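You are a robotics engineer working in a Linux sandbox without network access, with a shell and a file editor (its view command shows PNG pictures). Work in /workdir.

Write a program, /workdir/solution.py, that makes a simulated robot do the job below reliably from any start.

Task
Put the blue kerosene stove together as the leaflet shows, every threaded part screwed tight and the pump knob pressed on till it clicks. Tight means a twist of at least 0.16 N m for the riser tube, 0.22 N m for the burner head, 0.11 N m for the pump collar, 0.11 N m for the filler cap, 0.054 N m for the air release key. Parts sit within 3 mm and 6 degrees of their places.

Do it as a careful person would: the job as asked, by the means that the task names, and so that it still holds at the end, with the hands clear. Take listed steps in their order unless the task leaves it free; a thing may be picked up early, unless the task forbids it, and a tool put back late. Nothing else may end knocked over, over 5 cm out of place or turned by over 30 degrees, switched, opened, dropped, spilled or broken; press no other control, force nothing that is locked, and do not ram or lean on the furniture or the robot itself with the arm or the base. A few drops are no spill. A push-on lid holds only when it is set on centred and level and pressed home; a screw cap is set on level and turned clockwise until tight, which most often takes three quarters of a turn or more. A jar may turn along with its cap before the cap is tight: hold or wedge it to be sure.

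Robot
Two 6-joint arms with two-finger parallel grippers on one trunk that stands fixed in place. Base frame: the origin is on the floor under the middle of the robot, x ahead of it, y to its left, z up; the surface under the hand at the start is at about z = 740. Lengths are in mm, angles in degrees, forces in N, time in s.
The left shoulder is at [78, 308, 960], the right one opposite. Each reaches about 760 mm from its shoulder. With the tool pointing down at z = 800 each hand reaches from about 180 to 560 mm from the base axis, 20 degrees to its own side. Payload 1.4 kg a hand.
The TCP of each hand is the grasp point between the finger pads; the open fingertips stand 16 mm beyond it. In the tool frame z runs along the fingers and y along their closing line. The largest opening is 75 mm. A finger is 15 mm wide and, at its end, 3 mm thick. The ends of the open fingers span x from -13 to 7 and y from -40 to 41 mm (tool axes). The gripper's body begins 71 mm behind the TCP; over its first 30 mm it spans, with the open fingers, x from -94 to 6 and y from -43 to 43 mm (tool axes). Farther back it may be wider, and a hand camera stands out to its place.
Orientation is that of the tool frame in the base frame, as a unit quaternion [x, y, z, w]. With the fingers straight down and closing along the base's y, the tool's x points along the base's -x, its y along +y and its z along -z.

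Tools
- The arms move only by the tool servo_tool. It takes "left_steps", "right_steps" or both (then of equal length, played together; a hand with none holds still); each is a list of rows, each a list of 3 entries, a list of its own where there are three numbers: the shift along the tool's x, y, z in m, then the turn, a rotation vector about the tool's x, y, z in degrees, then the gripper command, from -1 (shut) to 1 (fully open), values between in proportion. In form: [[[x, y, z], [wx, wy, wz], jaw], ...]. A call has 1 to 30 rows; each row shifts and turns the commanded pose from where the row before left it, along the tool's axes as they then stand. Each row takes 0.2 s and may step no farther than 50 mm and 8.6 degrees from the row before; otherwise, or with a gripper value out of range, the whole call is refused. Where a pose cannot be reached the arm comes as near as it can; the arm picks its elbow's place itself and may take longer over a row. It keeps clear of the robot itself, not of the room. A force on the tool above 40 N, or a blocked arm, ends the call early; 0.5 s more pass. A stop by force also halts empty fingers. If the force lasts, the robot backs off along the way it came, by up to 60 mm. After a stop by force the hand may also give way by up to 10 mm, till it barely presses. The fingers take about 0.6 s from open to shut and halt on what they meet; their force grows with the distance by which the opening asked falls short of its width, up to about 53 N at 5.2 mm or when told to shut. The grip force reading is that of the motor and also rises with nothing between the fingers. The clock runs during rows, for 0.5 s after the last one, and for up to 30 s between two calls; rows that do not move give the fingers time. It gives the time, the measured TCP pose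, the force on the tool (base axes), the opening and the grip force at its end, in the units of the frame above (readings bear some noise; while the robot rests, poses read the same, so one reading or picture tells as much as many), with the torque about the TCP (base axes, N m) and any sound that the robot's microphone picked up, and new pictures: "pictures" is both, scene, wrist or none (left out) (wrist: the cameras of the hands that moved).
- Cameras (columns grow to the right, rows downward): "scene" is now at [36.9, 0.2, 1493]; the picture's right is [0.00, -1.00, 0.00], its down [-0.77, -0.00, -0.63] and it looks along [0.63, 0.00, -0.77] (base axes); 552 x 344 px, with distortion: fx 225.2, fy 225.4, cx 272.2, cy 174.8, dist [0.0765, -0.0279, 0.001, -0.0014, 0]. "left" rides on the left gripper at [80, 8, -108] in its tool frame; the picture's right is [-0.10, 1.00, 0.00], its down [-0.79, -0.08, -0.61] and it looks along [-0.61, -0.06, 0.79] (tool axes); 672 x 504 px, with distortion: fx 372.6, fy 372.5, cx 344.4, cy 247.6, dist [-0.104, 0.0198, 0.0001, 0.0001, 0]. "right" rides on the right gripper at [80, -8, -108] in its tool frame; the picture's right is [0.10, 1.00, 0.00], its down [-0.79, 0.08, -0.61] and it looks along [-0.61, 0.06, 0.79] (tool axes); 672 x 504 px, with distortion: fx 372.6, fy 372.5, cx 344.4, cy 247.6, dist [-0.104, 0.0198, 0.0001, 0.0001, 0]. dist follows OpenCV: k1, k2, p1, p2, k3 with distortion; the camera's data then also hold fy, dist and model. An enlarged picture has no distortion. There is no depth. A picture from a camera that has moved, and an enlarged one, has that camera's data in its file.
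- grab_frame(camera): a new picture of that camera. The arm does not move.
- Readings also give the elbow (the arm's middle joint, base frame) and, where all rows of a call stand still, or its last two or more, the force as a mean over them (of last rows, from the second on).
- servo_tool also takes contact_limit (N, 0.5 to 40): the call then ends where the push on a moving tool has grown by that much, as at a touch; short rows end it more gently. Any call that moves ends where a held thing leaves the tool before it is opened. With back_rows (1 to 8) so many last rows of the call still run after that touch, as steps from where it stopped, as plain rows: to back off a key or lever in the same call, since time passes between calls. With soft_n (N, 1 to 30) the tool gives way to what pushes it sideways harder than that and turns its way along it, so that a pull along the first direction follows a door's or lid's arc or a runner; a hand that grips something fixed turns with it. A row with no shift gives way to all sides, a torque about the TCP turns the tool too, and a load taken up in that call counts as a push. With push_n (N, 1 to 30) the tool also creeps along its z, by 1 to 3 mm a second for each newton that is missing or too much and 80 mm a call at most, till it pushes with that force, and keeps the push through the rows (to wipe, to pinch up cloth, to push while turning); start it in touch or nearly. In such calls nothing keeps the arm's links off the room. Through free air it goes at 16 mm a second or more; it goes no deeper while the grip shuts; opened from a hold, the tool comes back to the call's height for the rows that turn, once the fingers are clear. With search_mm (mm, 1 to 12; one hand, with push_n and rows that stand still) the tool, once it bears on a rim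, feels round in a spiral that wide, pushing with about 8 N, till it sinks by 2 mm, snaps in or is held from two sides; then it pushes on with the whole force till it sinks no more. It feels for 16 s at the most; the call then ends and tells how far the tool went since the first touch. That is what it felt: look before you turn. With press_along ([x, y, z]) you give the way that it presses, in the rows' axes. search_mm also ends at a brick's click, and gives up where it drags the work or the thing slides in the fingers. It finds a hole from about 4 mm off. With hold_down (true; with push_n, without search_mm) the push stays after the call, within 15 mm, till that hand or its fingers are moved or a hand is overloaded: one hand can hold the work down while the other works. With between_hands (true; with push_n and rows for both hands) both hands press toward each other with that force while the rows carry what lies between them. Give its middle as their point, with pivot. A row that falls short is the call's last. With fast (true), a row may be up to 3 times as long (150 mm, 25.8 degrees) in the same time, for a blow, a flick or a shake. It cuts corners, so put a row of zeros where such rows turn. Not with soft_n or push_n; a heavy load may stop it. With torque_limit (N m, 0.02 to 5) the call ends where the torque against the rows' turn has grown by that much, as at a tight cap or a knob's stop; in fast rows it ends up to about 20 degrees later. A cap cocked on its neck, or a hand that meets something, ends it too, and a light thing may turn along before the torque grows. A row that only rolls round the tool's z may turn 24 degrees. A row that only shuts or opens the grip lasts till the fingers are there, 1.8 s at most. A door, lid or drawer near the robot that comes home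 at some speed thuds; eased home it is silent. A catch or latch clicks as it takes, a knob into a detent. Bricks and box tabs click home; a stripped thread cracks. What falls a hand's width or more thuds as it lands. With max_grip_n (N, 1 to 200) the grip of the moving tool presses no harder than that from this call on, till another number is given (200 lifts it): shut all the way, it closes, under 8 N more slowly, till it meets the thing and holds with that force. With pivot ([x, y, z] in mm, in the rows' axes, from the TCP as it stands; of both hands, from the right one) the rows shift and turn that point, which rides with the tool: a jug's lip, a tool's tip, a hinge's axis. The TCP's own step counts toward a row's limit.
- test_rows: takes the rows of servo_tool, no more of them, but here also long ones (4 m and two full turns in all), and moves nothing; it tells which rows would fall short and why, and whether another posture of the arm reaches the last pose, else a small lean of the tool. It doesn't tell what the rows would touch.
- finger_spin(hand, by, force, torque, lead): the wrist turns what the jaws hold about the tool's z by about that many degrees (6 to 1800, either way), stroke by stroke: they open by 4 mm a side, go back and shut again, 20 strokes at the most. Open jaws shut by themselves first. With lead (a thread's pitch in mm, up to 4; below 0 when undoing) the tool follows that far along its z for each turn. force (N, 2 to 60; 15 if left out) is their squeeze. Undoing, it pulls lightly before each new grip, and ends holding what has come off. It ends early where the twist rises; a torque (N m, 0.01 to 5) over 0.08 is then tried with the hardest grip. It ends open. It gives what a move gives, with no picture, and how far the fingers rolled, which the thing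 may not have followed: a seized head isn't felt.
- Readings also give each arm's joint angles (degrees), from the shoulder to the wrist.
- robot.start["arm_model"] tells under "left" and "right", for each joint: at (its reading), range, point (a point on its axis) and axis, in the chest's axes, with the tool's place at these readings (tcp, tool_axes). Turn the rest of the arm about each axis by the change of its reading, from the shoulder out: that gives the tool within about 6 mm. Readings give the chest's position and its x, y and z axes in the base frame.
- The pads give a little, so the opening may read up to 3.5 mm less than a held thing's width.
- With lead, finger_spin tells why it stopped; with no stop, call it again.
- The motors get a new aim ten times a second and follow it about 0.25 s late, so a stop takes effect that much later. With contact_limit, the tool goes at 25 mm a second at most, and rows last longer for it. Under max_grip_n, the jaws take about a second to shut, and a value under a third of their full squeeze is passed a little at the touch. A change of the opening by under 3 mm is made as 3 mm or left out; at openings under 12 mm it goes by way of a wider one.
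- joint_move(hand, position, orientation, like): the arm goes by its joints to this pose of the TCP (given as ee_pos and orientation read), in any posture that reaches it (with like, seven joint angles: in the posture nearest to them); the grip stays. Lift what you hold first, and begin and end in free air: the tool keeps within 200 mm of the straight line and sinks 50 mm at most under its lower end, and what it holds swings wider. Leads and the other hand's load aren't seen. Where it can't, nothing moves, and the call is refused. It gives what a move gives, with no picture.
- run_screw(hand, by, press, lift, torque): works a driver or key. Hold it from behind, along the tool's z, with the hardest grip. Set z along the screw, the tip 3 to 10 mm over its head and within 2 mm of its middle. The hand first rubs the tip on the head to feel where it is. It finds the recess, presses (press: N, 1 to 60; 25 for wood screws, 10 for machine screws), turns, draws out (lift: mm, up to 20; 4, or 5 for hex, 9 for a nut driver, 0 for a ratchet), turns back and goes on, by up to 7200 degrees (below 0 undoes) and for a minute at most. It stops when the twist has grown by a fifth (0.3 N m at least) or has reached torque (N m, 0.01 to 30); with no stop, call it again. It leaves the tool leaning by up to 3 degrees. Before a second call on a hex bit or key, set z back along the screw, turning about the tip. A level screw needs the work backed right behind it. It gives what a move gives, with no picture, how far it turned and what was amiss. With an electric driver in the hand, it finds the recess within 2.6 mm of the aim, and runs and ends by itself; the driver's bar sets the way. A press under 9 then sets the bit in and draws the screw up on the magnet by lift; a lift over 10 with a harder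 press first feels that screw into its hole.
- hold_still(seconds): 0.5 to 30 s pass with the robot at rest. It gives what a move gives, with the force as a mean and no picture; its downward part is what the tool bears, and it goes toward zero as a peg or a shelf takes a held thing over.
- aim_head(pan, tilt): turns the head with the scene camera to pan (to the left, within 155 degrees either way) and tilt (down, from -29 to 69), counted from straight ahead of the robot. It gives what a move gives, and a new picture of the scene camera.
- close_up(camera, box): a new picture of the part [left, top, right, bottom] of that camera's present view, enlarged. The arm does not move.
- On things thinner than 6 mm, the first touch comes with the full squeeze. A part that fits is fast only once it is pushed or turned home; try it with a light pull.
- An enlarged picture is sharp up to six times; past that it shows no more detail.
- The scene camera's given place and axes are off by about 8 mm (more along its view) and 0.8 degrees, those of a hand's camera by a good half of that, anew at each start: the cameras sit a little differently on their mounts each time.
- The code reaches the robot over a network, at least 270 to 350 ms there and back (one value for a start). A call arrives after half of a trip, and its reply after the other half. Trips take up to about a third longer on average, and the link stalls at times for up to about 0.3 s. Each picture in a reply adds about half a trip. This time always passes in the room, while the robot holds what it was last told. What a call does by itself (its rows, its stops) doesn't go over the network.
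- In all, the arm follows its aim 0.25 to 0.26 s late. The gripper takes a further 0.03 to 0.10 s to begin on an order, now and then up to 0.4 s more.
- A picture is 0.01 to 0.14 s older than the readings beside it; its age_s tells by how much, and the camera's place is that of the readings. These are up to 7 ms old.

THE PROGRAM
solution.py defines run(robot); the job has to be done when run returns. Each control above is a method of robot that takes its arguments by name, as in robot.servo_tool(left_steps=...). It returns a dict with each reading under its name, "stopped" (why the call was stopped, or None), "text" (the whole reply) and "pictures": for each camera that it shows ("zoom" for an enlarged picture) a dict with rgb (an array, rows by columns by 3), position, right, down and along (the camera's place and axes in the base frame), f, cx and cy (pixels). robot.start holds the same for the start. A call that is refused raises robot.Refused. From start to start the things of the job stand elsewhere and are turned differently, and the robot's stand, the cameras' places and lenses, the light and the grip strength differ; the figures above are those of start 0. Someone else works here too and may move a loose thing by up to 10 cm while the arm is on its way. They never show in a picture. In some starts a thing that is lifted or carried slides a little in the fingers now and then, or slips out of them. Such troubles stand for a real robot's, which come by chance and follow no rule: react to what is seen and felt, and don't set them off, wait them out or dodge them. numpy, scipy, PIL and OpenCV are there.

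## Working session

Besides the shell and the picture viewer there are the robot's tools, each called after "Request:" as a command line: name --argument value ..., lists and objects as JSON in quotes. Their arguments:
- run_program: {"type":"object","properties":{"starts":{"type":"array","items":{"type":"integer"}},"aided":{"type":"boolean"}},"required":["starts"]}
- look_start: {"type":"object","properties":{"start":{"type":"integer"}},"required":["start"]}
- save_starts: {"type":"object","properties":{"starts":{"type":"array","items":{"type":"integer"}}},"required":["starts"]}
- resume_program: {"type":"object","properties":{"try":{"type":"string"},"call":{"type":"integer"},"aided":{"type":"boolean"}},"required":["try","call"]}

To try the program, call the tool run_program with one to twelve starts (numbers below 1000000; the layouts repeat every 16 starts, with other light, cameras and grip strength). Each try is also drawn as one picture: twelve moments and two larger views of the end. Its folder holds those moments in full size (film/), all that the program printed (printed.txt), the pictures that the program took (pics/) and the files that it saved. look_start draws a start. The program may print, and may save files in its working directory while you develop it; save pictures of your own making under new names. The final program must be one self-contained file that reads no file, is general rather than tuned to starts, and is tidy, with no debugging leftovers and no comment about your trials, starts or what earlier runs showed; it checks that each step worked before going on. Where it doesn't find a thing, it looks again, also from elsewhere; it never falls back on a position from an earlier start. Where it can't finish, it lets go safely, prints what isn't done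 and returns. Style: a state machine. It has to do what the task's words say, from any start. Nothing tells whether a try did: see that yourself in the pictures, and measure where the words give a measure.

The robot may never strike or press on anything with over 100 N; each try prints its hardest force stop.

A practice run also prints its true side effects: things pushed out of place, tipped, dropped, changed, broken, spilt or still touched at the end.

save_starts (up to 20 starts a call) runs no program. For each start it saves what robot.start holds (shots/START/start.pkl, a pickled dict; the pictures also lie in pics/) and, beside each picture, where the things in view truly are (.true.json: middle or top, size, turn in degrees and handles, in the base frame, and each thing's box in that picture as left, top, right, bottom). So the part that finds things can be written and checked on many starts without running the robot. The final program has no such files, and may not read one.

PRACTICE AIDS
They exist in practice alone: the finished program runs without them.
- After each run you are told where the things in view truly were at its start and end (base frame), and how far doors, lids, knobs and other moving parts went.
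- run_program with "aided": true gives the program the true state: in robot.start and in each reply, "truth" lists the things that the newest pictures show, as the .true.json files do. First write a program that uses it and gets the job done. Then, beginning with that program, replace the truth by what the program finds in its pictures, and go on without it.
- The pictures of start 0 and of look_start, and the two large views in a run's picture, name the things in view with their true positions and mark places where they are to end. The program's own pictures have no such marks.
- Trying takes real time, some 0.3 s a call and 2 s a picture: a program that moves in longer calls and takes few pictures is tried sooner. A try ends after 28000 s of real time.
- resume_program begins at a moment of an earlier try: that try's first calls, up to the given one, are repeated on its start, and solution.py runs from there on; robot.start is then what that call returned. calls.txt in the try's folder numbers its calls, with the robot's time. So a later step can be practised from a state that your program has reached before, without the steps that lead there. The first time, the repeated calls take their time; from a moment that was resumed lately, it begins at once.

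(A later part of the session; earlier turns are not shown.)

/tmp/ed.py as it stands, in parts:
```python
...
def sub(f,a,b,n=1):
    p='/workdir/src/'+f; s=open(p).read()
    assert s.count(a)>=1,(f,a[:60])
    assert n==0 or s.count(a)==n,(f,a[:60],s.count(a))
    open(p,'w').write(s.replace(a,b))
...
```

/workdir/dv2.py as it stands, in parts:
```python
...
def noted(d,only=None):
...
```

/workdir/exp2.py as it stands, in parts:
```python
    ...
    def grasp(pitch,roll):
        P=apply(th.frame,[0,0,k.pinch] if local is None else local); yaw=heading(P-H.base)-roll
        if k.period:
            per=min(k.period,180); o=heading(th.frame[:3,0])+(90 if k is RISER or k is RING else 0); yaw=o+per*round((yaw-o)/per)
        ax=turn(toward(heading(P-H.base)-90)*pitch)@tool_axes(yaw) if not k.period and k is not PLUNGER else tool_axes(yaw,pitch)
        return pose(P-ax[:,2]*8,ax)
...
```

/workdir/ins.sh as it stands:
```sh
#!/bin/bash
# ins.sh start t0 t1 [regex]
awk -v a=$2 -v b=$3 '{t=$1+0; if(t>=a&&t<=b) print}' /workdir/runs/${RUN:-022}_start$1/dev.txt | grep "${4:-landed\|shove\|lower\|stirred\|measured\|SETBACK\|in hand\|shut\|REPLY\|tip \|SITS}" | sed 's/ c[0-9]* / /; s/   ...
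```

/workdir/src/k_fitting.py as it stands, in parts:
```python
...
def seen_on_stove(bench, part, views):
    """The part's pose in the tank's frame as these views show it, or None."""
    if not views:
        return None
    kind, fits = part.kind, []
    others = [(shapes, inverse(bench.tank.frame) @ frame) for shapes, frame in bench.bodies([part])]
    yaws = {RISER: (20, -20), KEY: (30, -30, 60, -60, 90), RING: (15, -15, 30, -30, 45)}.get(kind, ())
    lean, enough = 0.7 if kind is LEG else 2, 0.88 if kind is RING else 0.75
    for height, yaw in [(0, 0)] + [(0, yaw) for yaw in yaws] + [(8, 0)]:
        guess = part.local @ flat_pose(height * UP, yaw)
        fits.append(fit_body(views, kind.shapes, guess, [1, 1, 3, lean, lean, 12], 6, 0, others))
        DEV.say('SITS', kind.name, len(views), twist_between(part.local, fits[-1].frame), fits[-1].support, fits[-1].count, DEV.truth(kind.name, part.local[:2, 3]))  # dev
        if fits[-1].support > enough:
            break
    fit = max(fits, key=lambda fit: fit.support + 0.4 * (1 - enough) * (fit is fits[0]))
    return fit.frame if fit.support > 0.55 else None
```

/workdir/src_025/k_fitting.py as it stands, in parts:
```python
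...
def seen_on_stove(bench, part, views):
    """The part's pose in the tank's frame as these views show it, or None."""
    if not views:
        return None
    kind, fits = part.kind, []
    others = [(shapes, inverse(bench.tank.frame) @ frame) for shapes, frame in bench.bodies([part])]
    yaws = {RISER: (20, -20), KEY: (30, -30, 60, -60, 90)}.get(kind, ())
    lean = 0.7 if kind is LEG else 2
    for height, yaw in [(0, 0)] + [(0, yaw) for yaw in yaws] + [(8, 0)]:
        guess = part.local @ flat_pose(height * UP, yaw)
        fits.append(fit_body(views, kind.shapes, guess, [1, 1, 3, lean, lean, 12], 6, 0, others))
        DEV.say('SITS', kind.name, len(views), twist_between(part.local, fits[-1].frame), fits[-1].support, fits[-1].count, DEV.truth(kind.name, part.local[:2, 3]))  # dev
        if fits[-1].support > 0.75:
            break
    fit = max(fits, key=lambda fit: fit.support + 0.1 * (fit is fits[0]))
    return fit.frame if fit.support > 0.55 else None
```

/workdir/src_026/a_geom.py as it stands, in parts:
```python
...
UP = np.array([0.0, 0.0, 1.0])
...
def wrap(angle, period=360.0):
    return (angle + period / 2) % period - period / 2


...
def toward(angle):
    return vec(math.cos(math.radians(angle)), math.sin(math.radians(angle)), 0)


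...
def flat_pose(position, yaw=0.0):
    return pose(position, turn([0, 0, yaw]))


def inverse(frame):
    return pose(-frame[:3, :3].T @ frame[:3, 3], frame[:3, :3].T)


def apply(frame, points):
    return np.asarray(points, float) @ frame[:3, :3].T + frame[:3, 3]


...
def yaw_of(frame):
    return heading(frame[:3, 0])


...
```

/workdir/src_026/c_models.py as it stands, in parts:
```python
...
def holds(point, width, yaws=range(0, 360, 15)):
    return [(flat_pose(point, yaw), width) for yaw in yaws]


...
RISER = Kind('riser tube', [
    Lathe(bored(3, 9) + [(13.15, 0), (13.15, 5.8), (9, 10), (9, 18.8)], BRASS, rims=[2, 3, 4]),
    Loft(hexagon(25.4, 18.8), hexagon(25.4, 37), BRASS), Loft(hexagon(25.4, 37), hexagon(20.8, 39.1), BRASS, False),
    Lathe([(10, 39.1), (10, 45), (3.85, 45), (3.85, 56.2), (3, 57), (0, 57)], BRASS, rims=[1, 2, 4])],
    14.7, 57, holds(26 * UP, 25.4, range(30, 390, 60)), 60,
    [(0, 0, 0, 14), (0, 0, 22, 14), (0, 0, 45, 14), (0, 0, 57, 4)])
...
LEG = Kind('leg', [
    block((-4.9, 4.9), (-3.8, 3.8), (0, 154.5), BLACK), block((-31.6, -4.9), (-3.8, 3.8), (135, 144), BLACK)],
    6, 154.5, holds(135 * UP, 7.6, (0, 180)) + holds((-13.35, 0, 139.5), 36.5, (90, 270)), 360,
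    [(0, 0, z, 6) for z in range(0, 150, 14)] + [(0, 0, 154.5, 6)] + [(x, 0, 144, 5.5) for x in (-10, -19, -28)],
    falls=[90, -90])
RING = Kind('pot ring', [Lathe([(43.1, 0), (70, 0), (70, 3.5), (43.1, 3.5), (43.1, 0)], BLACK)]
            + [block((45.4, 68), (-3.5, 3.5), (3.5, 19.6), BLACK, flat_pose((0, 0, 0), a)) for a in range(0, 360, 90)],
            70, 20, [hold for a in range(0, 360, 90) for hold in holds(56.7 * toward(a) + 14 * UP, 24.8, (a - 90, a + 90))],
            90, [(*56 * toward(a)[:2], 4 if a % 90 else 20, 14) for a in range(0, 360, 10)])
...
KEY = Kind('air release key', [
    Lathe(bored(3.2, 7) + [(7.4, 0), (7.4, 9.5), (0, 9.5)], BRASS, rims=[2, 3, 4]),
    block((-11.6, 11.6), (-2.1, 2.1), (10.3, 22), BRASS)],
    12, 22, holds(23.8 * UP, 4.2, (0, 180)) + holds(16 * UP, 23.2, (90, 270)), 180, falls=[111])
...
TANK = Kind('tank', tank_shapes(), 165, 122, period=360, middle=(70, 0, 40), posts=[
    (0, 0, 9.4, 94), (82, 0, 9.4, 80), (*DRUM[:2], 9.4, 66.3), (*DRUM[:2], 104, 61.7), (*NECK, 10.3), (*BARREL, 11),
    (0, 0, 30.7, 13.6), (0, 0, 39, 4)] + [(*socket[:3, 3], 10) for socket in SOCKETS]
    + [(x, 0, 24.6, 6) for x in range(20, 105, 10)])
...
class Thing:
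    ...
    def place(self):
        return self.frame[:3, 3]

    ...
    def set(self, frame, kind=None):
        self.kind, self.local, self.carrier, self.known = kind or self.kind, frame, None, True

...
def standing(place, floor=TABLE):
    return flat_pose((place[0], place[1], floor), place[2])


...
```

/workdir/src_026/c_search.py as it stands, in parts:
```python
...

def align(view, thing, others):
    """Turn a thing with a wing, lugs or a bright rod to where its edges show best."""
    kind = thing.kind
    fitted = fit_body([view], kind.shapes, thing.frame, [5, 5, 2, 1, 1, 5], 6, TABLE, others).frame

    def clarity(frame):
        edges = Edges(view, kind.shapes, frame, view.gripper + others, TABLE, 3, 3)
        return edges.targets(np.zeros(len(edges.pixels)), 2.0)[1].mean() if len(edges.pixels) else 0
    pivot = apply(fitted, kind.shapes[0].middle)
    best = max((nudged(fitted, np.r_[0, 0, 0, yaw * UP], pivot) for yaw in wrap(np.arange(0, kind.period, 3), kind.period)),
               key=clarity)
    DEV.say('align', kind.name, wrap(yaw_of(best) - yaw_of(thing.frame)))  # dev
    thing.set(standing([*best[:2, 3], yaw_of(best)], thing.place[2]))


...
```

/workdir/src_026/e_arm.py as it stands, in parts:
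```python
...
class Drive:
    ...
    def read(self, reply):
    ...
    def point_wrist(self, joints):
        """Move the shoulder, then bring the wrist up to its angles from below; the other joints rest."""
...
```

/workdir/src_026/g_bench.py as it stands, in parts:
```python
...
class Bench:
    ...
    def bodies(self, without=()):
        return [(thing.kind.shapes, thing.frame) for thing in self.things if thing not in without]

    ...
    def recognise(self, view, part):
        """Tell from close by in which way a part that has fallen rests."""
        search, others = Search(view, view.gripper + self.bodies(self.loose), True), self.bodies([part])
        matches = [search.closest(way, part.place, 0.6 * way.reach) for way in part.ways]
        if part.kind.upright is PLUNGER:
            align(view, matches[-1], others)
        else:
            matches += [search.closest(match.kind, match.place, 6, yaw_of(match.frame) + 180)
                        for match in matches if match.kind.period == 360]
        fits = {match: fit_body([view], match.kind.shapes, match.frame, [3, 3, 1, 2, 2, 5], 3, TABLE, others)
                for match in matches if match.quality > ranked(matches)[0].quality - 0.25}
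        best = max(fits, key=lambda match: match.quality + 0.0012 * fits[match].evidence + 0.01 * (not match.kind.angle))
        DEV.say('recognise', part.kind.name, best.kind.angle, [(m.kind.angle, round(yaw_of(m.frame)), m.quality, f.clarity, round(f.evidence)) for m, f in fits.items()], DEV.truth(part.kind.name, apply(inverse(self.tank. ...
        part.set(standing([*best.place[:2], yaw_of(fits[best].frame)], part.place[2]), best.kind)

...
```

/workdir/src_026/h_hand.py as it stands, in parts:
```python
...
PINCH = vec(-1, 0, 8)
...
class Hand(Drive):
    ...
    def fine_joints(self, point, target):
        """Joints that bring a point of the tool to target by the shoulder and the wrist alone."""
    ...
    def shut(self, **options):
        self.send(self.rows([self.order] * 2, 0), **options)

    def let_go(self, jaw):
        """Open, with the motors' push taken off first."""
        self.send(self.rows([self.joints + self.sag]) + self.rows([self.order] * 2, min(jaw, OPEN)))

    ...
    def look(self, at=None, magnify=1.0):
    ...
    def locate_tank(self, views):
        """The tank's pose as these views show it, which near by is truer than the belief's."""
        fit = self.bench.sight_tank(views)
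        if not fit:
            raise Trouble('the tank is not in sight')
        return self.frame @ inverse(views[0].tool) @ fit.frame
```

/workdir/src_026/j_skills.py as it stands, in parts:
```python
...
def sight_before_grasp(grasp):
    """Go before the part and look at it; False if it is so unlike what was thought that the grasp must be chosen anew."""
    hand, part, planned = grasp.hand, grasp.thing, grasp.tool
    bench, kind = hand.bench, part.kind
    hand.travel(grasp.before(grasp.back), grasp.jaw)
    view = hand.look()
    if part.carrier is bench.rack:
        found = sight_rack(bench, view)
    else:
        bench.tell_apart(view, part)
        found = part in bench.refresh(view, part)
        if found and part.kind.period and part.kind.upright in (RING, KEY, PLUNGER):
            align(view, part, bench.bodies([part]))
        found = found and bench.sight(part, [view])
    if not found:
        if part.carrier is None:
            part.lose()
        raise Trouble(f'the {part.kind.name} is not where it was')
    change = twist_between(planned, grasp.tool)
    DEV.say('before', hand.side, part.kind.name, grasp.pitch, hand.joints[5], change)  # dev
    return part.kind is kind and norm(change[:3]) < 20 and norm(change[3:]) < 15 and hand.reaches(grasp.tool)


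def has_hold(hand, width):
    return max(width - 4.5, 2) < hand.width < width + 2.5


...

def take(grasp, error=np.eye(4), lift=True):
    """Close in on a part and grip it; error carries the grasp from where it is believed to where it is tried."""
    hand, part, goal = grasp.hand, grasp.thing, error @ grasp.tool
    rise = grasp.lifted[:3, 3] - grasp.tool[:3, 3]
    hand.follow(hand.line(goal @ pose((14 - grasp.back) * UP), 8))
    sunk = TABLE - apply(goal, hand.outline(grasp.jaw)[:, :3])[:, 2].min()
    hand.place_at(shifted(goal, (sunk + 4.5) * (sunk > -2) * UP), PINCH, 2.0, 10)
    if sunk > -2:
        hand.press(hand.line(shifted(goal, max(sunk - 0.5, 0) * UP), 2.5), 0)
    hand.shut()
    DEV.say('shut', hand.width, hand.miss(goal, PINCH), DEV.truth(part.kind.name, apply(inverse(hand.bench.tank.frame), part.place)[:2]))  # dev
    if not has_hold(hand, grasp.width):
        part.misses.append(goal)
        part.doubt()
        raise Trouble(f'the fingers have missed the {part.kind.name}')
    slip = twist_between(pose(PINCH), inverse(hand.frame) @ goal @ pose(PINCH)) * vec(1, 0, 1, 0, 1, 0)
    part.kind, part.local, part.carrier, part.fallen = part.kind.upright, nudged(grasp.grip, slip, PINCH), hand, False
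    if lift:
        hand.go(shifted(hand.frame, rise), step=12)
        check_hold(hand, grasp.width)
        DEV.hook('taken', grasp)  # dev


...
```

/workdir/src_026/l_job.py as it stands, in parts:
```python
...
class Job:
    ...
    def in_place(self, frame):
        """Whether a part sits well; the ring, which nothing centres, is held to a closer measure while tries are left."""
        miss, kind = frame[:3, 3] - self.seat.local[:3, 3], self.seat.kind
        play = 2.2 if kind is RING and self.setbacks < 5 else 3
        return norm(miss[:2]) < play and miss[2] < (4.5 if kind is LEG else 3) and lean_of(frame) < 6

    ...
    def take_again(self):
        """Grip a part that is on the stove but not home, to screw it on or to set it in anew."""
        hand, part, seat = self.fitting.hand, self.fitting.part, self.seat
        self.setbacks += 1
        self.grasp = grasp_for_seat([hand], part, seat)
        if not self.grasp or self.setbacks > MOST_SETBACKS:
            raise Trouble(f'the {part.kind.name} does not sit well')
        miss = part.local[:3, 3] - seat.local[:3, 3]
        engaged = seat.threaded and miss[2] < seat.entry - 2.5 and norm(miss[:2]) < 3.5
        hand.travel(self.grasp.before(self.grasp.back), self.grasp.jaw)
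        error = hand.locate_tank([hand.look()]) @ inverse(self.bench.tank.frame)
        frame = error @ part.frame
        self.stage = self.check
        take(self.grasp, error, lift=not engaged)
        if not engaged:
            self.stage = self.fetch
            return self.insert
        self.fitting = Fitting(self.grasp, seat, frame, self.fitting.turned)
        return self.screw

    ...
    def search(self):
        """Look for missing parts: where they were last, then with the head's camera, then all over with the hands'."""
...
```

```bash
cd /workdir && cat yawt2.py; echo ------; cat dv.py | head -60; echo -----; cat devlog.py; sed -n 182,260p src/c_models.py
```

```text
from dv2 import *
import re,time
class B(Bench):
    def __init__(s,things): s._t=things
    things=property(lambda s:s._t)
DEV.say=lambda *a:None
out=[]
for d in sorted(glob.glob('/workdir/runs/0[12][178]_start*')):
    d=d.split('/')[-1]
    try: L=open(f'/workdir/runs/{d}/dev.txt').read()
    except: continue
    want={int(m[1]):KINDS[m[2]] for m in re.finditer(r' p(\d+) sight (pot ring|air release key) ',L)}
    if not want: continue
    try: V=noted(d,set(want))
    except Exception as e: continue
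    for n,v in V.items():
        k=want[n]; th=[t for t in v.things if t.kind is k]
        T=[t for t in v.state['truth'] if t['name']==k.name] if v.state else []
        if not th or not T: continue
        s=Search(v,v.gripper); q,fr=s.closest(k,th[0].place,40); r=[]
        for wrong in (0,20,40,-30,80):
            th[0].set(flat_pose(fr[:3,3],T[0]['yaw']+wrong)); B(v.things).align(v,th[0]); r.append(round(wrap(yaw_of(th[0].frame)-T[0]['yaw'],k.period)))
        print(d[:3],d[-3:],n,k.name[:3],r)
------
import sys; sys.path.insert(0,'/workdir/src'); sys.path.insert(0,'/workdir')
from b_vision import *
from devlog import load, rgb, rundir
from mont import mont
np.set_printoptions(precision=2,suppress=True,linewidth=170)
def views(run):
    out=[]
    for n,k,r in load(run):
        for c,p in r.get('pictures',{}).items():
            v=View(rgb(p)); v.cam=k.get('camera',c); v.zoom=c=='zoom'; v.reply=r; v.file=p['file']; v.n=p['n']; out.append(v)
    return out
def draw(v,Es,s=1.0,frames=None,crop=None):
    im=cv2.resize(v.rgb[:,:,::-1],None,fx=s,fy=s,interpolation=cv2.INTER_CUBIC)
    for i,E in enumerate(Es):
        if not len(E.pixels): continue
        px=E.pixels if frames is None else v.project(apply(frames[i],E.local))
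        sh=np.zeros(len(px)) if frames is None else E.shift(frames[i])
        t,w=E.targets(sh,1.5)
        for p,ww,o in zip(px,w,E.outline):
            cv2.circle(im,tuple(int(x) for x in((p+0.5)*s-0.5)*16),16 if s<2 else 20,((0,255,0) if o else (255,255,0)) if ww>0.3 else (255,0,255),-1,cv2.LINE_AA,4)
    if crop is not None:
        P=np.concatenate([E.pixels for E in Es]); a=np.maximum(P.min(0)-crop,0)*s; b=(P.max(0)+crop)*s
        im=im[int(a[1]):int(b[1]),int(a[0]):int(b[0])]
    return im
def plot(x,y,title='',c=None,size=(300,220),line=False):
    W,H=size; im=np.full((H,W,3),255,np.uint8); x=np.asarray(x,float); Y=np.asarray(y,float).reshape(len(x),-1)
    x0,x1,y0,y1=x.min(),x.max(),Y.min(),Y.max(); x1+=1e-9;y1+=1e-9
    f=lambda a,b:(int(40+(a-x0)/(x1-x0)*(W-50)),int(H-20-(b-y0)/(y1-y0)*(H-40)))
    if y0<0<y1: cv2.line(im,f(x0,0),f(x1,0),(200,200,200))
    cols=[(200,0,0),(0,0,220),(0,150,0),(0,0,0),(180,0,180),(0,160,200)]
    for j in range(Y.shape[1]):
        for i in range(len(x)):
            col=cols[j] if c is None else cols[int(c[i]>0)]
            cv2.circle(im,f(x[i],Y[i,j]),2,col,-1)
            if line and i: cv2.line(im,f(x[i-1],Y[i-1,j]),f(x[i],Y[i,j]),col)
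    for t,p in((title,(45,12)),(f'{y1:.2f}',(0,24)),(f'{y0:.2f}',(0,H-20)),(f'{x0:.1f}',(35,H-4)),(f'{x1:.1f}',(W-40,H-4))): cv2.putText(im,t,p,0,.38,(0,0,0))
    return im
-----
import pickle, os, cv2, time
import re
KNOWN=re.compile(r'(text|time_s|(left|right)(_ee_pos|_orientation|_wrist_|_grip_|_joint angles|_elbow|_mean force| joints allow)|chest |head pan|truth|arm_model|pictures|real|taken|hardest press|stops so far|[0-9.]+ times;)')
class Cut(BaseException): pass
class Log:
    say=None; limit=1200
    """wraps robot; appends (name,args,reply without rgb) to log.pkl; own copies of the pictures in p/"""
    def __init__(s,robot):
        s._r=robot; s.start=robot.start; s.Refused=robot.Refused; s._f=open('log.pkl','ab'); s._n=0; s.calls=0; s.last=dict(robot.start)
        os.makedirs('p',exist_ok=True); s._rec('start',{},robot.start)
    def _rec(s,name,k,r):
        d={a:b for a,b in r.items() if a!='pictures'}; d['pictures']={}
        for c,p in (r.get('pictures') or {}).items():
            s._n+=1; p['n']=s._n
            p['file']=os.path.abspath(f'p/{s._n:03d}_{k.get("camera",c)[0]}{"z" if c=="zoom" else ""}.png')
            cv2.imwrite(p['file'],p['rgb'][:,:,::-1],[cv2.IMWRITE_PNG_COMPRESSION,1])
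            d['pictures'][c]={a:b for a,b in p.items() if a!='rgb'}
        d['call']=s.calls
        pickle.dump((name,k,d),s._f); s._f.flush()
    def note(s,tag,**k):
        pickle.dump(('note:'+tag,k,{'call':s.calls}),s._f); s._f.flush()
    def __getattr__(s,name):
        f=getattr(s._r,name)
        def g(**k):
            s.calls+=1
            if s.last.get('time_s',0)>s.limit or s.calls>1500: raise Cut()
            t=time.time(); r=f(**k); r['real']=time.time()-t; s._rec(name,k,r); s.last.update({a:b for a,b in r.items() if a in('time_s','truth')})
            odd={a:b for a,b in r.items() if not KNOWN.match(a) and b is not None}
            if odd and s.say: s.say('REPLY',name,odd)
            return r
        return g
def rundir(run):
    import glob
    return glob.glob(f'/workdir/runs/{int(run):03d}_*')[0]
def load(run):
    import glob, json
    d=rundir(run); out=[]
    with open(d+'/log.pkl','rb') as f:
        while True:
            try: e=pickle.load(f)
            except EOFError: break
            for c,p in e[2].get('pictures',{}).items():
                if 'file' not in p:
                    for j in glob.glob(f'{d}/pics/*_{c}.json'):
                        m=json.load(open(j))
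                        if m['position']==list(p['position']) and m['cx']==p['cx'] and m['cy']==p['cy']: p['file']=j[:-4]+'png'
            out.append(e)
    return out
def rgb(p):
    if 'rgb' not in p: p['rgb']=cv2.imread(p['file'])[:,:,::-1].copy()
    return p
class Thing:
    """A part and where it is thought to be: on its own, or at local in what carries it.

    While it counts as fallen, the way in which it rests is in doubt. Misses are tool poses that failed to take it.
    """

    def __init__(self, kind, local, carrier=None, known=True):
        self.kind, self.local, self.carrier = kind, local, carrier
        self.known, self.fallen, self.misses = known, False, []

    @property
    def frame(self):
        return self.local if self.carrier is None else self.carrier.frame @ self.local

    @property
    def place(self):
        return self.frame[:3, 3]

    @property
    def middle(self):
        return apply(self.frame, self.kind.middle)

    @property
    def posts(self):
        return posts_at(self.kind, self.frame)

    @property
    def ways(self):
        return self.kind.upright.ways if self.fallen else [self.kind]

    def set(self, frame, kind=None):
        self.kind, self.local, self.carrier, self.known = kind or self.kind, frame, None, True

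    def lay(self, frame):
        """It is let go in this pose on the table, and falls into the nearest way of resting."""
        kind = min(self.kind.ways, key=lambda way: (abs(way.angle - lean_of(frame) + 2), -way.rest[2, :3] @ frame[2, :3]))
        axis = 2 if kind.angle else 0
        self.set(standing([*apply(frame, self.kind.middle)[:2], heading(frame[:3, axis]) - heading(kind.rest[:3, axis])]), kind)
        self.fallen = lean_of(frame) > 5

    def doubt(self):
        """It was not found by touch: a loose part is to be looked at again, one already in doubt to be searched for."""
        if self.fallen:
            self.lose()
        self.fallen = self.carrier is None

    def lose(self):
        self.local, self.kind, self.carrier = standing([*self.middle[:2], 0]), self.kind.upright, None
        self.known, self.fallen = False, True


def standing(place, floor=TABLE):
    return flat_pose((place[0], place[1], floor), place[2])


@lru_cache(maxsize=None)
def hull_points(width):
    """Points on the outside of the gripper and its camera, about 10 mm apart where they may come near things."""
    points = []
    for z in np.r_[15.5, 8, np.arange(-2.7, -57, -9)]:
        back = np.interp(-z, [-15.5, 2.7, 45, 57], [-7, -21.6, -58.8, -75])
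        outer = np.interp(-z, [-15.5, 2.7, 45, 57], [2.8, 6.6, 20.3, 26])
        for x in np.linspace(back, 5.6, int((5.6 - back) / 10) + 2):
            points += [(x, side * (width / 2 + y), z) for side in (1, -1) for y in (0, outer)]
    across = max(width / 2 + 29, 46)
    points += [(x, y, -60) for x in np.linspace(-94, 7, 8) for y in np.linspace(-across, across, 9)]
    points += [(x, y, z) for x in (-94, -44, 7) for y in (-44, 0, 44) for z in (-85, -110, -140, -175)]
    camera = ((40, -90), (40, -125), (66, -95), (91, -97), (108, -120), (84, -138))
    points += [(x, y, z) for x, z in camera for y in (-24, 0, 24)]
    return np.array(points)


def gap_between(points, posts):
    """The least distance from points (x, y, z, radius) to posts; below zero where they overlap."""
    if not len(posts):
        return 1e3
    side = np.hypot(points[:, None, 0] - posts[:, 0], points[:, None, 1] - posts[:, 1]) - posts[:, 3] - points[:, 3:]
    over = points[:, None, 2] - posts[:, 2]
    return float((np.hypot(np.maximum(side, 0), np.maximum(over, 0)) + np.minimum(np.maximum(side, over), 0)).min())
```

```bash
cd /workdir && sed -n 175,326p src/b_vision.py
```

```text
        t = (self.offsets - self.normals @ eye) / closing
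        enter, leave = np.where(closing < 0, t, 0).max(1), np.where(closing >= 0, t, np.inf).min(1)
        return np.where(enter < leave, enter, np.inf)


class Moved:
    """A shape in another pose."""

    def __init__(self, shape, frame):
        self.shape, self.frame, self.back = shape, frame, inverse(frame)
        self.material, self.middle, self.reach = shape.material, apply(frame, shape.middle), shape.reach
        self.corners = apply(frame, shape.corners)

    def edges(self, eye, step):
        points, tangents = self.shape.edges(apply(self.back, eye), step)
        return apply(self.frame, points), tangents @ self.back[:3, :3]

    def depth(self, eye, rays):
        return self.shape.depth(apply(self.back, eye), rays @ self.frame[:3, :3])


def rectangle(x, y, z):
    return [(x[0], y[0], z), (x[1], y[0], z), (x[1], y[1], z), (x[0], y[1], z)]


def prism(outline, low, high, material, frame=np.eye(4), uprights=True):
    rings = (apply(frame, [(x, y, z) for x, y, *_ in outline]) for z in (low, high))
    return Loft(*rings, material, uprights)


def block(x, y, z, material, frame=np.eye(4)):
    return prism(rectangle(x, y, 0), z[0], z[1], material, frame)


def cast(scene, eye, rays, table):
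    """Depth and material of what the rays meet first; scene is a list of (shapes, frame)."""
    with np.errstate(all='ignore'):
        depth = np.where(rays[:, 2] < 0, (table - eye[2]) / rays[:, 2], np.inf)
        material = np.where(np.isfinite(depth), WOOD, NOTHING)
        for shapes, frame in scene:
            local_eye, local_rays = apply(inverse(frame), eye), rays @ frame[:3, :3]
            for shape in shapes:
                gap = shape.middle - local_eye
                near = np.flatnonzero(gap @ gap - (local_rays @ gap) ** 2 <= shape.reach ** 2)
                if len(near):
                    found = shape.depth(local_eye, local_rays[near])
                    closer = found < depth[near]
                    depth[near[closer]], material[near[closer]] = found[closer], shape.material
    return depth, material


class Edges:
    """The visible edge points of a body in one view, with how strongly the picture shows an edge beside each."""

    def __init__(self, view, shapes, frame, others, table, span, spacing=5.0):
        self.view = view
        eye = apply(inverse(frame), view.eye)
        parts = [s.edges(eye, max(spacing * norm(s.middle - eye) / view.focal[0], 0.3)) for s in shapes]
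        local, tangents = (np.concatenate(column) for column in zip(*parts))
        points, tangents = apply(frame, local), tangents @ frame[:3, :3].T
        pixels = view.project(points)
        index = np.flatnonzero(view.holds(pixels, 3) & ((points - view.eye) @ view.frame[:3, 2] > 20))
        scene = [(shapes, frame)] + others
        sight = points[index] - view.eye
        depth, _ = cast(scene, view.eye, unit(sight), table - 0.5)
        self.index = index = index[depth > np.linalg.norm(sight, axis=1) - 0.5]
        self.local, self.pixels = local[index], pixels[index]
        along = unit(view.project(points[index] + 0.2 * tangents[index]) - self.pixels)
        self.normals = np.c_[-along[:, 1], along[:, 0]]
        self.offsets = np.arange(-span, span + 0.01, 0.5 if span <= 8 else 1.0)
        self.strength = np.zeros((len(index), len(self.offsets)))
        self.outline = np.zeros(len(index), bool)
        if len(index):
            before, after = (cast(scene, view.eye, view.rays(self.pixels + side * self.normals), table)[1]
                             for side in (-1.5, 1.5))
            self.measure(along, before, after)

    def measure(self, along, before, after):
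        line = self.pixels[:, None] + self.offsets[:, None] * self.normals[:, None]
        colours = sum(sample(self.view.smooth, line + shift * along[:, None]) for shift in (-1.5, 0, 1.5)) / 3
        step = self.offsets[1] - self.offsets[0]
        light = np.linalg.norm(colours, axis=2).mean(1, keepdims=True) + 25
        change = np.linalg.norm(np.gradient(colours, step, axis=1), axis=2) / light
        expected = np.nan_to_num(TONES[after] - TONES[before])
        contrast = expected ** 2 @ TONE_WEIGHTS
        self.outline = contrast > 0.02
        share = (np.gradient(tones_of(colours), step, axis=1) * (expected * TONE_WEIGHTS)[:, None]).sum(2)
        share = np.maximum(share, 0) / np.maximum(contrast, 0.02)[:, None]
        directed = np.maximum(np.cbrt(change * share ** 2) * 0.7, 0.35 * change)
        self.strength = np.where(self.outline[:, None], directed, 0.5 * change)
        self.strength *= self.view.holds(line, 1)

    def shift(self, frame):
        """How far the points of the body at frame have moved across their edges, in pixels."""
        return ((self.view.project(apply(frame, self.local)) - self.pixels) * self.normals).sum(1)

    def targets(self, shift, blur):
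        """Where each edge lies in the picture, looking about blur pixels around shift, and the trust in it."""
        window = np.exp(-0.5 * ((self.offsets - shift[:, None]) / blur) ** 2)
        peak = (self.strength * window).argmax(1)
        near = np.exp(-0.5 * ((self.offsets - self.offsets[peak, None]) / 1.5) ** 2) * self.strength ** 3 + 1e-15
        target = (near * self.offsets).sum(1) / near.sum(1)
        height = self.strength[np.arange(len(peak)), peak]
        return target, height ** 2 / (height ** 2 + 0.04 ** 2) * np.exp(-0.5 * ((target - shift) / blur) ** 2)


class Fit:
    """Result of fitting a body: its frame, and how well each freedom is known.

    Support is the share of its outline that the pictures show, clarity the mean trust in all its edges;
    evidence grows with each edge that shows and falls with each that does not.
    """

    def __init__(self, frame, information, trust, outline):
        self.frame, self.information = frame, information
        self.support = (trust[outline] > 0.25).sum() / max(outline.sum(), 1)
        self.clarity, self.evidence = trust.sum() / max(len(trust), 1), (trust - 0.4).sum()
        self.count, self.trust, self.outline = outline.sum(), trust, outline  # dev


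def fit_body(views, shapes, frame, doubt, reach, table, others=(), centre=None):
    """Move a body till its edges lie on those in the views.

    doubt holds the spread of the six freedoms about the first guess, reach is how far off it may be (mm).
    """
    first = frame
    centre = frame[:3, 3] if centre is None else centre
    prior = np.diag(1 / np.maximum(np.array(doubt, float), 1e-3) ** 2) if np.ndim(doubt) == 1 else np.linalg.inv(doubt)
    scales = [view.focal[0] / norm(centre - view.eye) for view in views]
    steps = [nudged(np.eye(4), 0.01 * axis, centre) for axis in np.eye(6)]
    while True:
        last = reach * max(scales) < 5
        blurs = [max(reach * scale * 0.6, 2.0) for scale in scales]
        sets = [Edges(view, shapes, frame, [*view.gripper, *others], table, min(2.2 * blur + 1, 70), 5 if last else 7)
                for view, blur in zip(views, blurs)]
        for narrowing in (1.0, 0.85, 0.7, 0.6, 0.6):
            information, pull, trusts = np.zeros((6, 6)), np.zeros(6), [np.zeros(0)]
            for edges, blur in zip(sets, blurs):
                if not len(edges.pixels):
                    continue
                shift = edges.shift(frame)
                target, trust = edges.targets(shift, blur * narrowing)
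                slopes = np.array([edges.shift(step @ frame) - shift for step in steps]).T / 0.01
                weight = trust * np.where(edges.outline, 1.0, 0.4) / (blur * narrowing) ** 2
                information += slopes.T @ (slopes * weight[:, None])
                pull += slopes.T @ (weight * (target - shift))
                trusts.append(trust)
            gone = twist_between(pose(centre), frame @ inverse(first) @ pose(centre))
            frame = nudged(frame, np.linalg.solve(information + prior, pull - prior @ gone), centre)
        if last:
            return Fit(frame, information, np.concatenate(trusts), np.concatenate([edges.outline for edges in sets]))
        reach *= 0.4
```

```bash
cd /workdir && cat dv2.py | head -40; cat > ral.py <<'E'
from dv2 import *
import re
DEV.say=lambda *a:None
for d in sorted(glob.glob('/workdir/runs/02[57]_start*')):
    d=d.split('/')[-1]
    try: L=open(f'/workdir/runs/{d}/dev.txt').read()
    except: continue
    m=re.search(r'===== pot ring.*?(===== filler|\Z)',L,re.S)
    if not m: continue
    want={int(x[1])+1 for x in re.finditer(r' p(\d+) STATE take_again',m[0])}
    chk={int(x[1])+k for x in re.finditer(r' p(\d+) STATE check',m[0]) for k in (1,)}
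    V=noted(d,want)
    for n,v in V.items():
        ring=[t for t in v.things if t.kind is RING][0]; T={t['name']:t for t in v.state['truth']}
        if 'pot ring' not in T or 'stove tank' not in T: continue
        tank=[t for t in v.things if t.kind is TANK][0]
        others=[(t.kind.shapes,t.frame) for t in v.things if t is not ring]
        true=T['pot ring']['yaw']-T['stove tank']['yaw']; was=yaw_of(ring.frame)-yaw_of(tank.frame); r=[]
        f0=ring.frame
        for wrong in (0,12,-25):
            ring.set(f0@flat_pose((0,0,0),wrong)); align(v,ring,others); r.append(round(wrap(yaw_of(ring.frame)-yaw_of(tank.frame)-true,90)))
        print(d,n,'believed err',round(wrap(was-true,90)),'aligned err',r,(ring.frame-f0)[:3,3])
E
OMP_NUM_THREADS=1 python3 ral.py
```

```text
from dv import *
from k_fitting import *
import pickle,glob
KINDS={k.name:k for k in list(globals().values()) if isinstance(k,Kind) and not k.angle}
def loadd(d):
    out=[]
    with open(glob.glob(f'/workdir/runs/{d}')[0]+'/log.pkl','rb') as f:
        while True:
            try: out.append(pickle.load(f))
            except EOFError: return out
def noted(d,only=None):
    "views with the notes that follow them, by picture number"
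    out={}; last=None; state=None
    for n,k,r in loadd(d):
        if 'truth' in r: state=r
        for c,p in r.get('pictures',{}).items(): last=p
        if n=='note:view' and (only is None or last['n'] in only):
            v=View(rgb(last)); v.frame=k['frame']; v.note=k; v.state=state; v.n=last['n']
            v.gripper=[(gripper_shapes(k['width']),k['tool'])] if k.get('tool') is not None else []
            v.things=[Thing(KINDS[a],b) for a,b in k['things']]; out[last['n']]=v
    return out
def overlay(v,things=None,s=1.0,crop=None,grip=True):
    things=v.things if things is None else things
    Es=[Edges(v,t.kind.shapes,t.frame,v.gripper+[(o.kind.shapes,o.frame) for o in things if o is not t],TABLE,4) for t in things]
    if grip and v.gripper: Es.append(Edges(v,finger_shapes(v.note['width']),v.note['tool'],[(o.kind.shapes,o.frame) for o in things],TABLE,4))
    return draw(v,Es,s,crop=crop)
def side(ims,name='a',cols=None):
    cols=cols or len(ims); H=max(i.shape[0] for i in ims); W=max(i.shape[1] for i in ims)
    ims=[cv2.copyMakeBorder(i,0,H-i.shape[0],0,W-i.shape[1],0) for i in ims]; ims+=[ims[0]*0]*(-len(ims)%cols)
    cv2.imwrite(f'/workdir/v/{name}.png',np.vstack([np.hstack(ims[i:i+cols]) for i in range(0,len(ims),cols)]))
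025_start508 100 believed err 0 aligned err [0, 1, 0] [-0.64 -0.3   0.  ]
025_start510 96 believed err 0 aligned err [-1, 0, 0] [-0.84  0.06  0.  ]
025_start511 92 believed err 0 aligned err [-1, -1, 1] [-1.34 -0.65  0.  ]
025_start512 99 believed err 1 aligned err [1, 1, 1] [-0.38 -0.    0.  ]
025_start512 106 believed err 0 aligned err [0, 0, 1] [-0.35 -0.38  0.  ]
025_start512 115 believed err 0 aligned err [0, -1, 0] [-0.33 -0.08  0.  ]
025_start513 95 believed err 1 aligned err [0, 0, 0] [-0.6  -0.12  0.  ]
025_start517 102 believed err 0 aligned err [-1, -1, 0] [0.75 1.35 0.  ]
025_start517 111 believed err 0 aligned err [0, 1, 0] [0.68 1.06 0.  ]
025_start519 89 believed err 0 aligned err [-1, -1, 1] [-1.03 -0.74  0.  ]
027_start532 89 believed err 7 aligned err [0, 1, 1] [-0.38 -0.7   0.  ]
027_start532 96 believed err 0 aligned err [0, 0, -1] [1.04 0.39 0.  ]
027_start532 103 believed err 19 aligned err [1, 1, 0] [-0.27  0.94  0.  ]
027_start532 110 believed err 10 aligned err [2, 2, -1] [0.73 0.35 0.  ]
027_start532 117 believed err 8 aligned err [5, 35, -32] [ 2.26 -0.11  0.  ]
```

```bash
cd /workdir && python3 - <<'E'
from ed import *
sub('c_models.py',"holds(56.7 * toward(a) + 14 * UP, 24.8,","holds(56.7 * toward(a) + 16 * UP, 22.6,")
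sub('c_search.py','''def align(view, thing, others):
    """Turn a thing with a wing, lugs or a bright rod to where its edges show best."""''','''def aligned(view, thing, others):
    """The pose in which the edges of a thing with a wing, lugs or a bright rod show best."""''')
sub('c_search.py',"    thing.set(standing([*best[:2, 3], yaw_of(best)], thing.place[2]))","    return standing([*best[:2, 3], yaw_of(best)], thing.place[2])")
sub('g_bench.py',"            align(view, matches[-1], others)","            matches[-1].set(aligned(view, matches[-1], others))")
sub('j_skills.py',"            align(view, part, bench.bodies([part]))","            part.set(aligned(view, part, bench.bodies([part])))")
sub('j_skills.py','''def take(grasp,''','''def raise_grip(hand, grasp):
    """Grip a little higher; fingertips that reach down to the ring's plate hold it less firmly than its lug alone."""
    higher = apply(hand.frame, PINCH) + 2.5 * UP
    hand.let_go(grasp.jaw)
    hand.point_wrist(hand.fine_joints(PINCH, higher))
    hand.shut()
    DEV.say('raised', hand.width, apply(hand.frame, PINCH) - higher)  # dev


def take(grasp,''')
sub('j_skills.py','''    if not has_hold(hand, grasp.width):
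        part.misses''','''    for _ in range(2):
        if part.kind is RING and hand.width > grasp.width + 1:
            raise_grip(hand, grasp)
    if not has_hold(hand, grasp.width):
        part.misses''')
sub('l_job.py','''        error = hand.locate_tank([hand.look()]) @ inverse(self.bench.tank.frame)
''','''        view = hand.look()
        if part.kind is RING:
            yaw = yaw_of(aligned(view, part, self.bench.bodies([part]))) - yaw_of(part.frame)
            part.local = part.local @ flat_pose((0, 0, 0), wrap(yaw, RING.period))
        error = hand.locate_tank([view]) @ inverse(self.bench.tank.frame)
''')
sub('l_job.py',"play = 2.2 if kind is RING","play = 2.4 if kind is RING")
sub('k_fitting.py','''    yaws = {RISER: (20, -20), KEY: (30, -30, 60, -60, 90), RING: (15, -15, 30, -30, 45)}.get(kind, ())
    lean, enough = 0.7 if kind is LEG else 2, 0.88 if kind is RING else 0.75
''','''    yaws = {RISER: (20, -20), KEY: (30, -30, 60, -60, 90)}.get(kind, ())
    lean = 0.7 if kind is LEG else 2
''')
sub('k_fitting.py',"if fits[-1].support > enough:","if fits[-1].support > 0.75:")
sub('k_fitting.py',"fit.support + 0.4 * (1 - enough) * (fit is fits[0])","fit.support + 0.1 * (fit is fits[0])")
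E
grep -n "align" src/*.py | grep -v realign; python3 tr.py '027_*' burner filler 'pump c' | cut -c1-200
```

```text
src/c_search.py:110:def aligned(view, thing, others):
src/c_search.py:121:    DEV.say('align', kind.name, wrap(yaw_of(best) - yaw_of(thing.frame)))  # dev
src/g_bench.py:176:            matches[-1].set(aligned(view, matches[-1], others))
src/j_skills.py:24:            part.set(aligned(view, part, bench.bodies([part])))
src/l_job.py:303:            yaw = yaw_of(aligned(view, part, self.bench.bodies([part]))) - yaw_of(part.frame)
burner 520  515 try0 10/0        land   8.1 sh 0 1 5 5     set   7.3 end   3.5 r2.2   TRUE z  5 r0.7 t0 Y 23
burner 527  503 try0 10/0        land   8.8 sh 1 2 4 5     set   8.4 end   4.5 r1.5   TRUE z  5 r0.9 t0 Y 23
burner 529  497 try0 10/0 slid   land   8.4 sh 0 1 7 14                 TRUE z  0 r0.0 t0 - 17
burner 529  516 try1 10/0 slid   land   9.7 sh 0 1 13                   TRUE z  0 r0.0 t0 - 19
burner 529  537 try2 10/0 slid   land   9.5 sh 0 0 13                   TRUE z  0 r0.0 t0 - 21
burner 529  552 try3 10/0        land   2.1 sh                       end  -3.9 r7.5   TRUE z -1 r11.3 t12 - 15
burner 529  569 try4 10/0        land   0.4 sh                       end  -3.5 r10.6   TRUE z -1 r13.9 t13 - 17
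burner 529  586 try5 10/0        land   0.8 sh                       end  -4.2 r7.5   TRUE z -2 r11.6 t13 - 17
burner 529  604 try6 10/0        land   0.4 sh                       end  -4.2 r7.1   TRUE z -2 r10.4 t13 - 18
burner 529  660 try0 10/0        land   8.6 sh 0 6 6       set   7.6 end   3.6 r2.3   TRUE z  5 r0.9 t0 Y 22
burner 531  458 try0 10/0        land   8.7 sh 1 2 5 5     set   8.0 end   3.4 r1.6   TRUE z  5 r0.6 t0 Y 29
burner 532  441 try0 10/0        land   9.0 sh 0 1 5 5     set   8.4 end   4.6 r1.9   TRUE z  5 r1.2 t0 Y 24
burner 533  493 try0 10/0 slid   land   7.9 sh 0 1 2 12                 TRUE z  0 r0.0 t0 - 21
burner 533  510 try1 10/0 slid   land   8.7 sh 1 5 12                   TRUE z  0 r0.0 t0 - 17
burner 533  532 try2 10/0 slid   land   8.6 sh 1 2 13                   TRUE z  0 r0.0 t0 - 22
burner 533  550 try3 10/0        land   0.8 sh                       end   0.5 r6.5   TRUE z  6 r8.0 t12 - 18
burner 533  565 try4 10/0        land  -2.1 sh                       end  -5.9 r9.3   TRUE z -1 r10.1 t12 - 15
burner 533  582 try5 10/0        land  -1.4 sh                       end  -5.7 r9.3   TRUE z -1 r10.7 t13 - 17
burner 533  597 try6 10/0        land   1.1 sh                       end   0.4 r5.7   TRUE z  6 r7.3 t12 - 15
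burner 533  657 try0 10/0        land   7.7 sh 1 5 6       set   7.5 end   3.8 r1.0   TRUE z  5 r0.6 t0 Y 23
burner 534  562 try0 10/0        land   8.2 sh 0 0 4 5     set   7.3 end   3.7 r0.8   TRUE z  5 r1.0 t0 Y 25
burner 535  520 try0 10/0        land   8.2 sh 1 4 5       set   7.4 end   3.1 r0.6   TRUE z  5 r0.5 t0 Y 20
filler 520 1031 try0 5/0         land   9.7 sh 1 7 8       set   3.8 end   1.2 r1.7   TRUE z  3 r1.0 t0 Y 22
filler 527 1015 try0 5/0         land   9.7 sh 1 8 9       set   3.6 end   1.6 r0.9   TRUE z  3 r0.4 t0 Y 21
filler 529 1158 try0 5/0         land   9.0 sh 1 8 9       set   3.2 end   1.2 r1.8   TRUE z  3 r1.0 t0 Y 24
filler 531  990 try0 5/0         land   8.9 sh 3 8 8       set   2.8 end   1.3 r1.6   TRUE z  3 r2.0 t0 Y 24
filler 532 1072 try0 5/0         land   9.2 sh 0 2 8 9     set   3.8 end   1.2 r1.0   TRUE z  3 r0.8 t0 Y 24
filler 533 1220 try0 5/0         land  15.0 sh 1 2 5 9     set  14.9 end  13.3 r13.5   TRUE z  1 r12.1 t152 - 27
filler 533 1246 try1 5/0         land  14.6 sh 1 2 5 7     set  14.6 end  15.0 r4.8 w TRUE z  3 r4.9 t153 - 26
filler 533 1272 try2 5/0         land  14.4 sh 1 1 2 4     set  14.7 end  14.6 r12.3   TRUE z  2 r11.7 t153 - 26
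filler 533 1292 try3 5/0         land   4.1 sh                       end  -1.0 r18.0   TRUE z -9 r24.6 t151 - 17
filler 533 1309 try4 5/0         land   5.0 sh                       end  -2.9 r21.3   TRUE z-11 r28.8 t150 - 17
filler 533 1334 try5 5/0         land   9.1 sh 0 3 6 6     set   6.1 end   0.8 r15.0   TRUE z -7 r22.2 t151 - 25
filler 533 1466 try6 5/0 slid    land   9.2 sh 1 2 14                   TRUE z  0 r0.0 t0 - 132
filler 533 1483 try0 5/0         land   9.3 sh 1 7         set   2.8 end   1.5 r1.7   TRUE z  3 r0.9 t0 Y 17
filler 534 1160 try0 5/0         land   8.8 sh 0 0 2 9     set   3.0 end   1.1 r1.3   TRUE z  3 r1.2 t0 Y 27
filler 535 1042 try0 5/0         land  10.0 sh 1 2 8 9     set   4.2 end   1.3 r0.3   TRUE z  3 r1.0 t0 Y 24
inner  520  645 try0 6/0         land  10.3 sh 0 1 2 8     set  -0.3 end  -2.1 r2.6   TRUE z  0 r0.3 t1 Y 27
inner  527  632 try0 6/0         land  12.6 sh 4           set   2.2 end   0.3 r1.5   TRUE z  0 r0.3 t1 Y 17
inner  529  786 try0 6/0         land  10.8 sh 1 1 6 6     set   2.7 end  -1.9 r2.2   TRUE z  0 r0.5 t0 Y 24
inner  531  591 try0 6/0         land  10.0 sh 0 1 5 6     set  -0.2 end  -2.2 r1.6   TRUE z  0 r0.6 t1 Y 26
inner  532  572 try0 6/0         land  11.0 sh 0 8 8       set   2.4 end  -1.4 r0.5   TRUE z  0 r1.0 t1 Y 25
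inner  533  783 try0 6/0         land  11.2 sh 1 4         set   0.5 end  -0.4 r0.8   TRUE z  0 r0.3 t1 Y 20
inner  534  700 try0 6/0         land  11.2 sh 0 0 5 5     set   1.4 end  -0.3 r1.0   TRUE z  0 r0.7 t1 Y 24
inner  535  643 try0 6/0         land  11.2 sh 0 6         set   1.3 end  -1.1 r1.4   TRUE z  0 r0.5 t1 Y 22
outer  520  691 try0 6/0         land   5.5 sh 0 7         set  -1.0 end  -2.7 r3.8   TRUE z  0 r0.3 t1 Y 20
outer  527  683 try0 6/0         land  12.7 sh 5           set   3.5 end   3.7 r3.5 w TRUE z  8 r2.5 t2 - 24
outer  527  708 try1 6/0         land   3.5 sh 0 4 7 8     set  -2.8 end  -3.3 r2.7   TRUE z  0 r1.2 t2 Y 25
outer  529  834 try0 6/0         land   5.6 sh 0 1 8       set  -1.1 end  -2.0 r4.6   TRUE z  0 r0.5 t1 Y 23
outer  531  651 try0 6/0         land  15.1 sh 1 6         set   3.9 end  -0.6 r5.4 w TRUE z  2 r1.9 t2 Y 30
outer  532  621 try0 6/0         land   4.7 sh 1 2 7       set   0.2 end  -0.5 r4.0   TRUE z  4 r0.3 t1 Y 23
outer  533  846 try0 6/0         land   6.6 sh 2 6 7       set   6.3 end   0.2 r3.5 w TRUE z  2 r1.2 t2 Y 26
outer  534  758 try0 6/0         land  15.8 sh 1 8         set   4.3 end   3.6 r2.2 w TRUE z  8 r1.4 t3 - 30
outer  534  786 try1 6/0         land  14.4 sh 1 2 12      set   2.4 end   2.2 r5.4   TRUE z  6 r3.3 t3 Y 28
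outer  535  695 try0 6/0         land  13.2 sh 4           set   4.3 end   7.6 r4.9 w TRUE z  8 r4.1 t4 - 28
outer  535  714 try1 6/0 slid    land   5.2 sh 1 10 13                  TRUE z  0 r0.0 t0 - 19
outer  535  734 try2 6/0         land   5.1 sh 2 7         set  -2.3 end  -2.2 r3.5   TRUE z  0 r0.5 t4 Y 20
pump c 520 1395 try0 6/0         land  35.5 sh 3 10 12 16  set  26.9 end  13.9 r1.3   TRUE z 15 r2.3 t1 Y 26
pump c 520 1423 try0 6/0         land   8.8 sh 1 2 7 9     set   1.5 end   1.0 r4.4   TRUE z  3 r0.2 t0 Y 26
pump c 527 1326 try0 6/0         land  35.1 sh 7 9 10 14   set  17.9 end   8.3 r5.6   TRUE z 11 r5.5 t0 - 28
pump c 527 1350 try1 6/0         land  35.2 sh 8 9 13      set  14.6 end   8.2 r5.7   TRUE z 11 r5.6 t1 - 24
pump c 527 1371 try2 6/0         land  35.2 sh 8 10 14     set  16.3 end   8.3 r4.6   TRUE z 11 r4.2 t1 Y 21
pump c 527 1395 try0 6/0         land   8.8 sh 0 1 5       set   2.2 end   0.9 r1.2   TRUE z  3 r0.9 t0 Y 22
pump c 529 1455 try0 6/0         land  36.0 sh 3 10 14 15  set  26.9 end  15.6 r1.0   TRUE z 16 r1.2 t1 Y 26
pump c 529 1478 try0 6/0         land   9.2 sh 1 2 6 6     set   2.4 end   0.7 r0.7   TRUE z  3 r1.3 t0 Y 21
pump c 531 1539 try0 6/0         land  35.4 sh 2 10 15 16  set  25.6 end  15.2 r2.4   TRUE z 17 r0.8 t1 Y 28
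pump c 531 1568 try0 6/0         land   8.2 sh 1 2 3 4     set   2.0 end   0.7 r0.9   TRUE z  3 r2.3 t0 Y 28
pump c 532 1379 try0 6/0         land  37.8 sh 2 9 14 14   set  27.5 end  16.3 r3.3   TRUE z 16 r2.1 t1 Y 25
pump c 532 1406 try0 6/0         land  10.0 sh 0 4 5       set   3.5 end   1.6 r0.7   TRUE z  3 r1.6 t0 Y 25
pump c 533 1868 try0 6/0         land  36.2 sh 5 9 12      set  12.1 end   9.1 r6.1   TRUE z 11 r4.8 t1 - 24
pump c 533 1890 try1 6/0         land  36.1 sh 10 10 13    set  11.8 end   9.3 r6.3   TRUE z 11 r4.8 t1 - 22
pump c 533 1918 try2 6/0         land  36.6 sh 5 8 8 12    set  17.6 end   9.3 r6.5   TRUE z 10 r6.5 t1 - 28
pump c 533 1948 try3 6/0         land  45.1 sh 1 11        set  10.9 end   9.8 r8.1   TRUE z 11 r5.7 t1 - 26
pump c 533 1978 try4 6/0         land  36.4 sh 6 8 9 10    set  36.4 end  36.3 r5.1 w TRUE z 37 r2.7 t2 - 30
pump c 533 2006 try5 6/0         land  36.6 sh 8 10 10 11  set  36.1 end  36.2 r4.3 w TRUE z 37 r2.9 t2 - 28
pump c 533 2032 try6 6/0         land  35.9 sh 7 9         set  11.3 end   9.8 r7.6   TRUE z 11 r5.2 t2 - 26
pump c 533 2087 try0 6/0         land  26.9 sh                       end  10.4 r4.4   TRUE z 11 r3.5 t1 Y 20
pump c 533 2120 try0 6/0         land   8.6 sh 1 1 3 4     set   1.8 end  -0.1 r1.1   TRUE z  3 r2.1 t0 Y 28
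pump c 534 1480 try0 6/0         land  35.4 sh 6 8         set  10.3 end   8.5 r7.0   TRUE z 11 r5.2 t2 - 26
pump c 534 1501 try1 6/0         land  35.7 sh 5 8 12      set  13.8 end   8.9 r7.6   TRUE z 11 r5.9 t2 - 21
pump c 534 1521 try2 6/0         land  35.4 sh 4 7 10      set  12.6 end   8.5 r6.8   TRUE z 11 r5.8 t1 - 20
pump c 534 1551 try3 6/0         land  35.5 sh 5 9 13      set  11.3 end   8.6 r6.6   TRUE z 11 r4.6 t2 - 26
pump c 534 1583 try4 6/0         land  35.1 sh 6 9 10 10   set  35.2 end  35.0 r5.9 w TRUE z 37 r5.1 t2 - 32
pump c 534 1612 try5 6/0         land  35.5 sh 6 9 9 10    set  34.9 end  34.9 r1.3 w TRUE z 37 r1.3 t2 - 29
pump c 534 1637 try6 6/0         land  35.2 sh 7 9 12      set  13.9 end   9.0 r6.3   TRUE z 11 r4.6 t2 - 25
pump c 534 1696 try0 6/0         land  36.7 sh 8 14 15     set  27.1 end  17.4 r4.6   TRUE z 19 r3.6 t1 Y 23
pump c 534 1727 try0 6/0         land  10.4 sh 1 3 4       set   3.9 end   2.5 r0.4   TRUE z  3 r1.5 t0 Y 26
pump c 535 1344 try0 6/0         land  37.1 sh 2 7 11 16   set  23.6 end  10.8 r1.5   TRUE z 11 r1.7 t1 Y 25
pump c 535 1366 try0 6/0         land   9.8 sh 0 1 4       set   3.2 end   1.8 r0.2   TRUE z  3 r1.3 t0 Y 21
```

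```bash
cd /workdir && RUN=027 W=170 ./ins.sh 529 465 670 'in hand|measured|landed|shove|upright|shut|tip|try|STATE' | head -70
```

```text
(no output)
```

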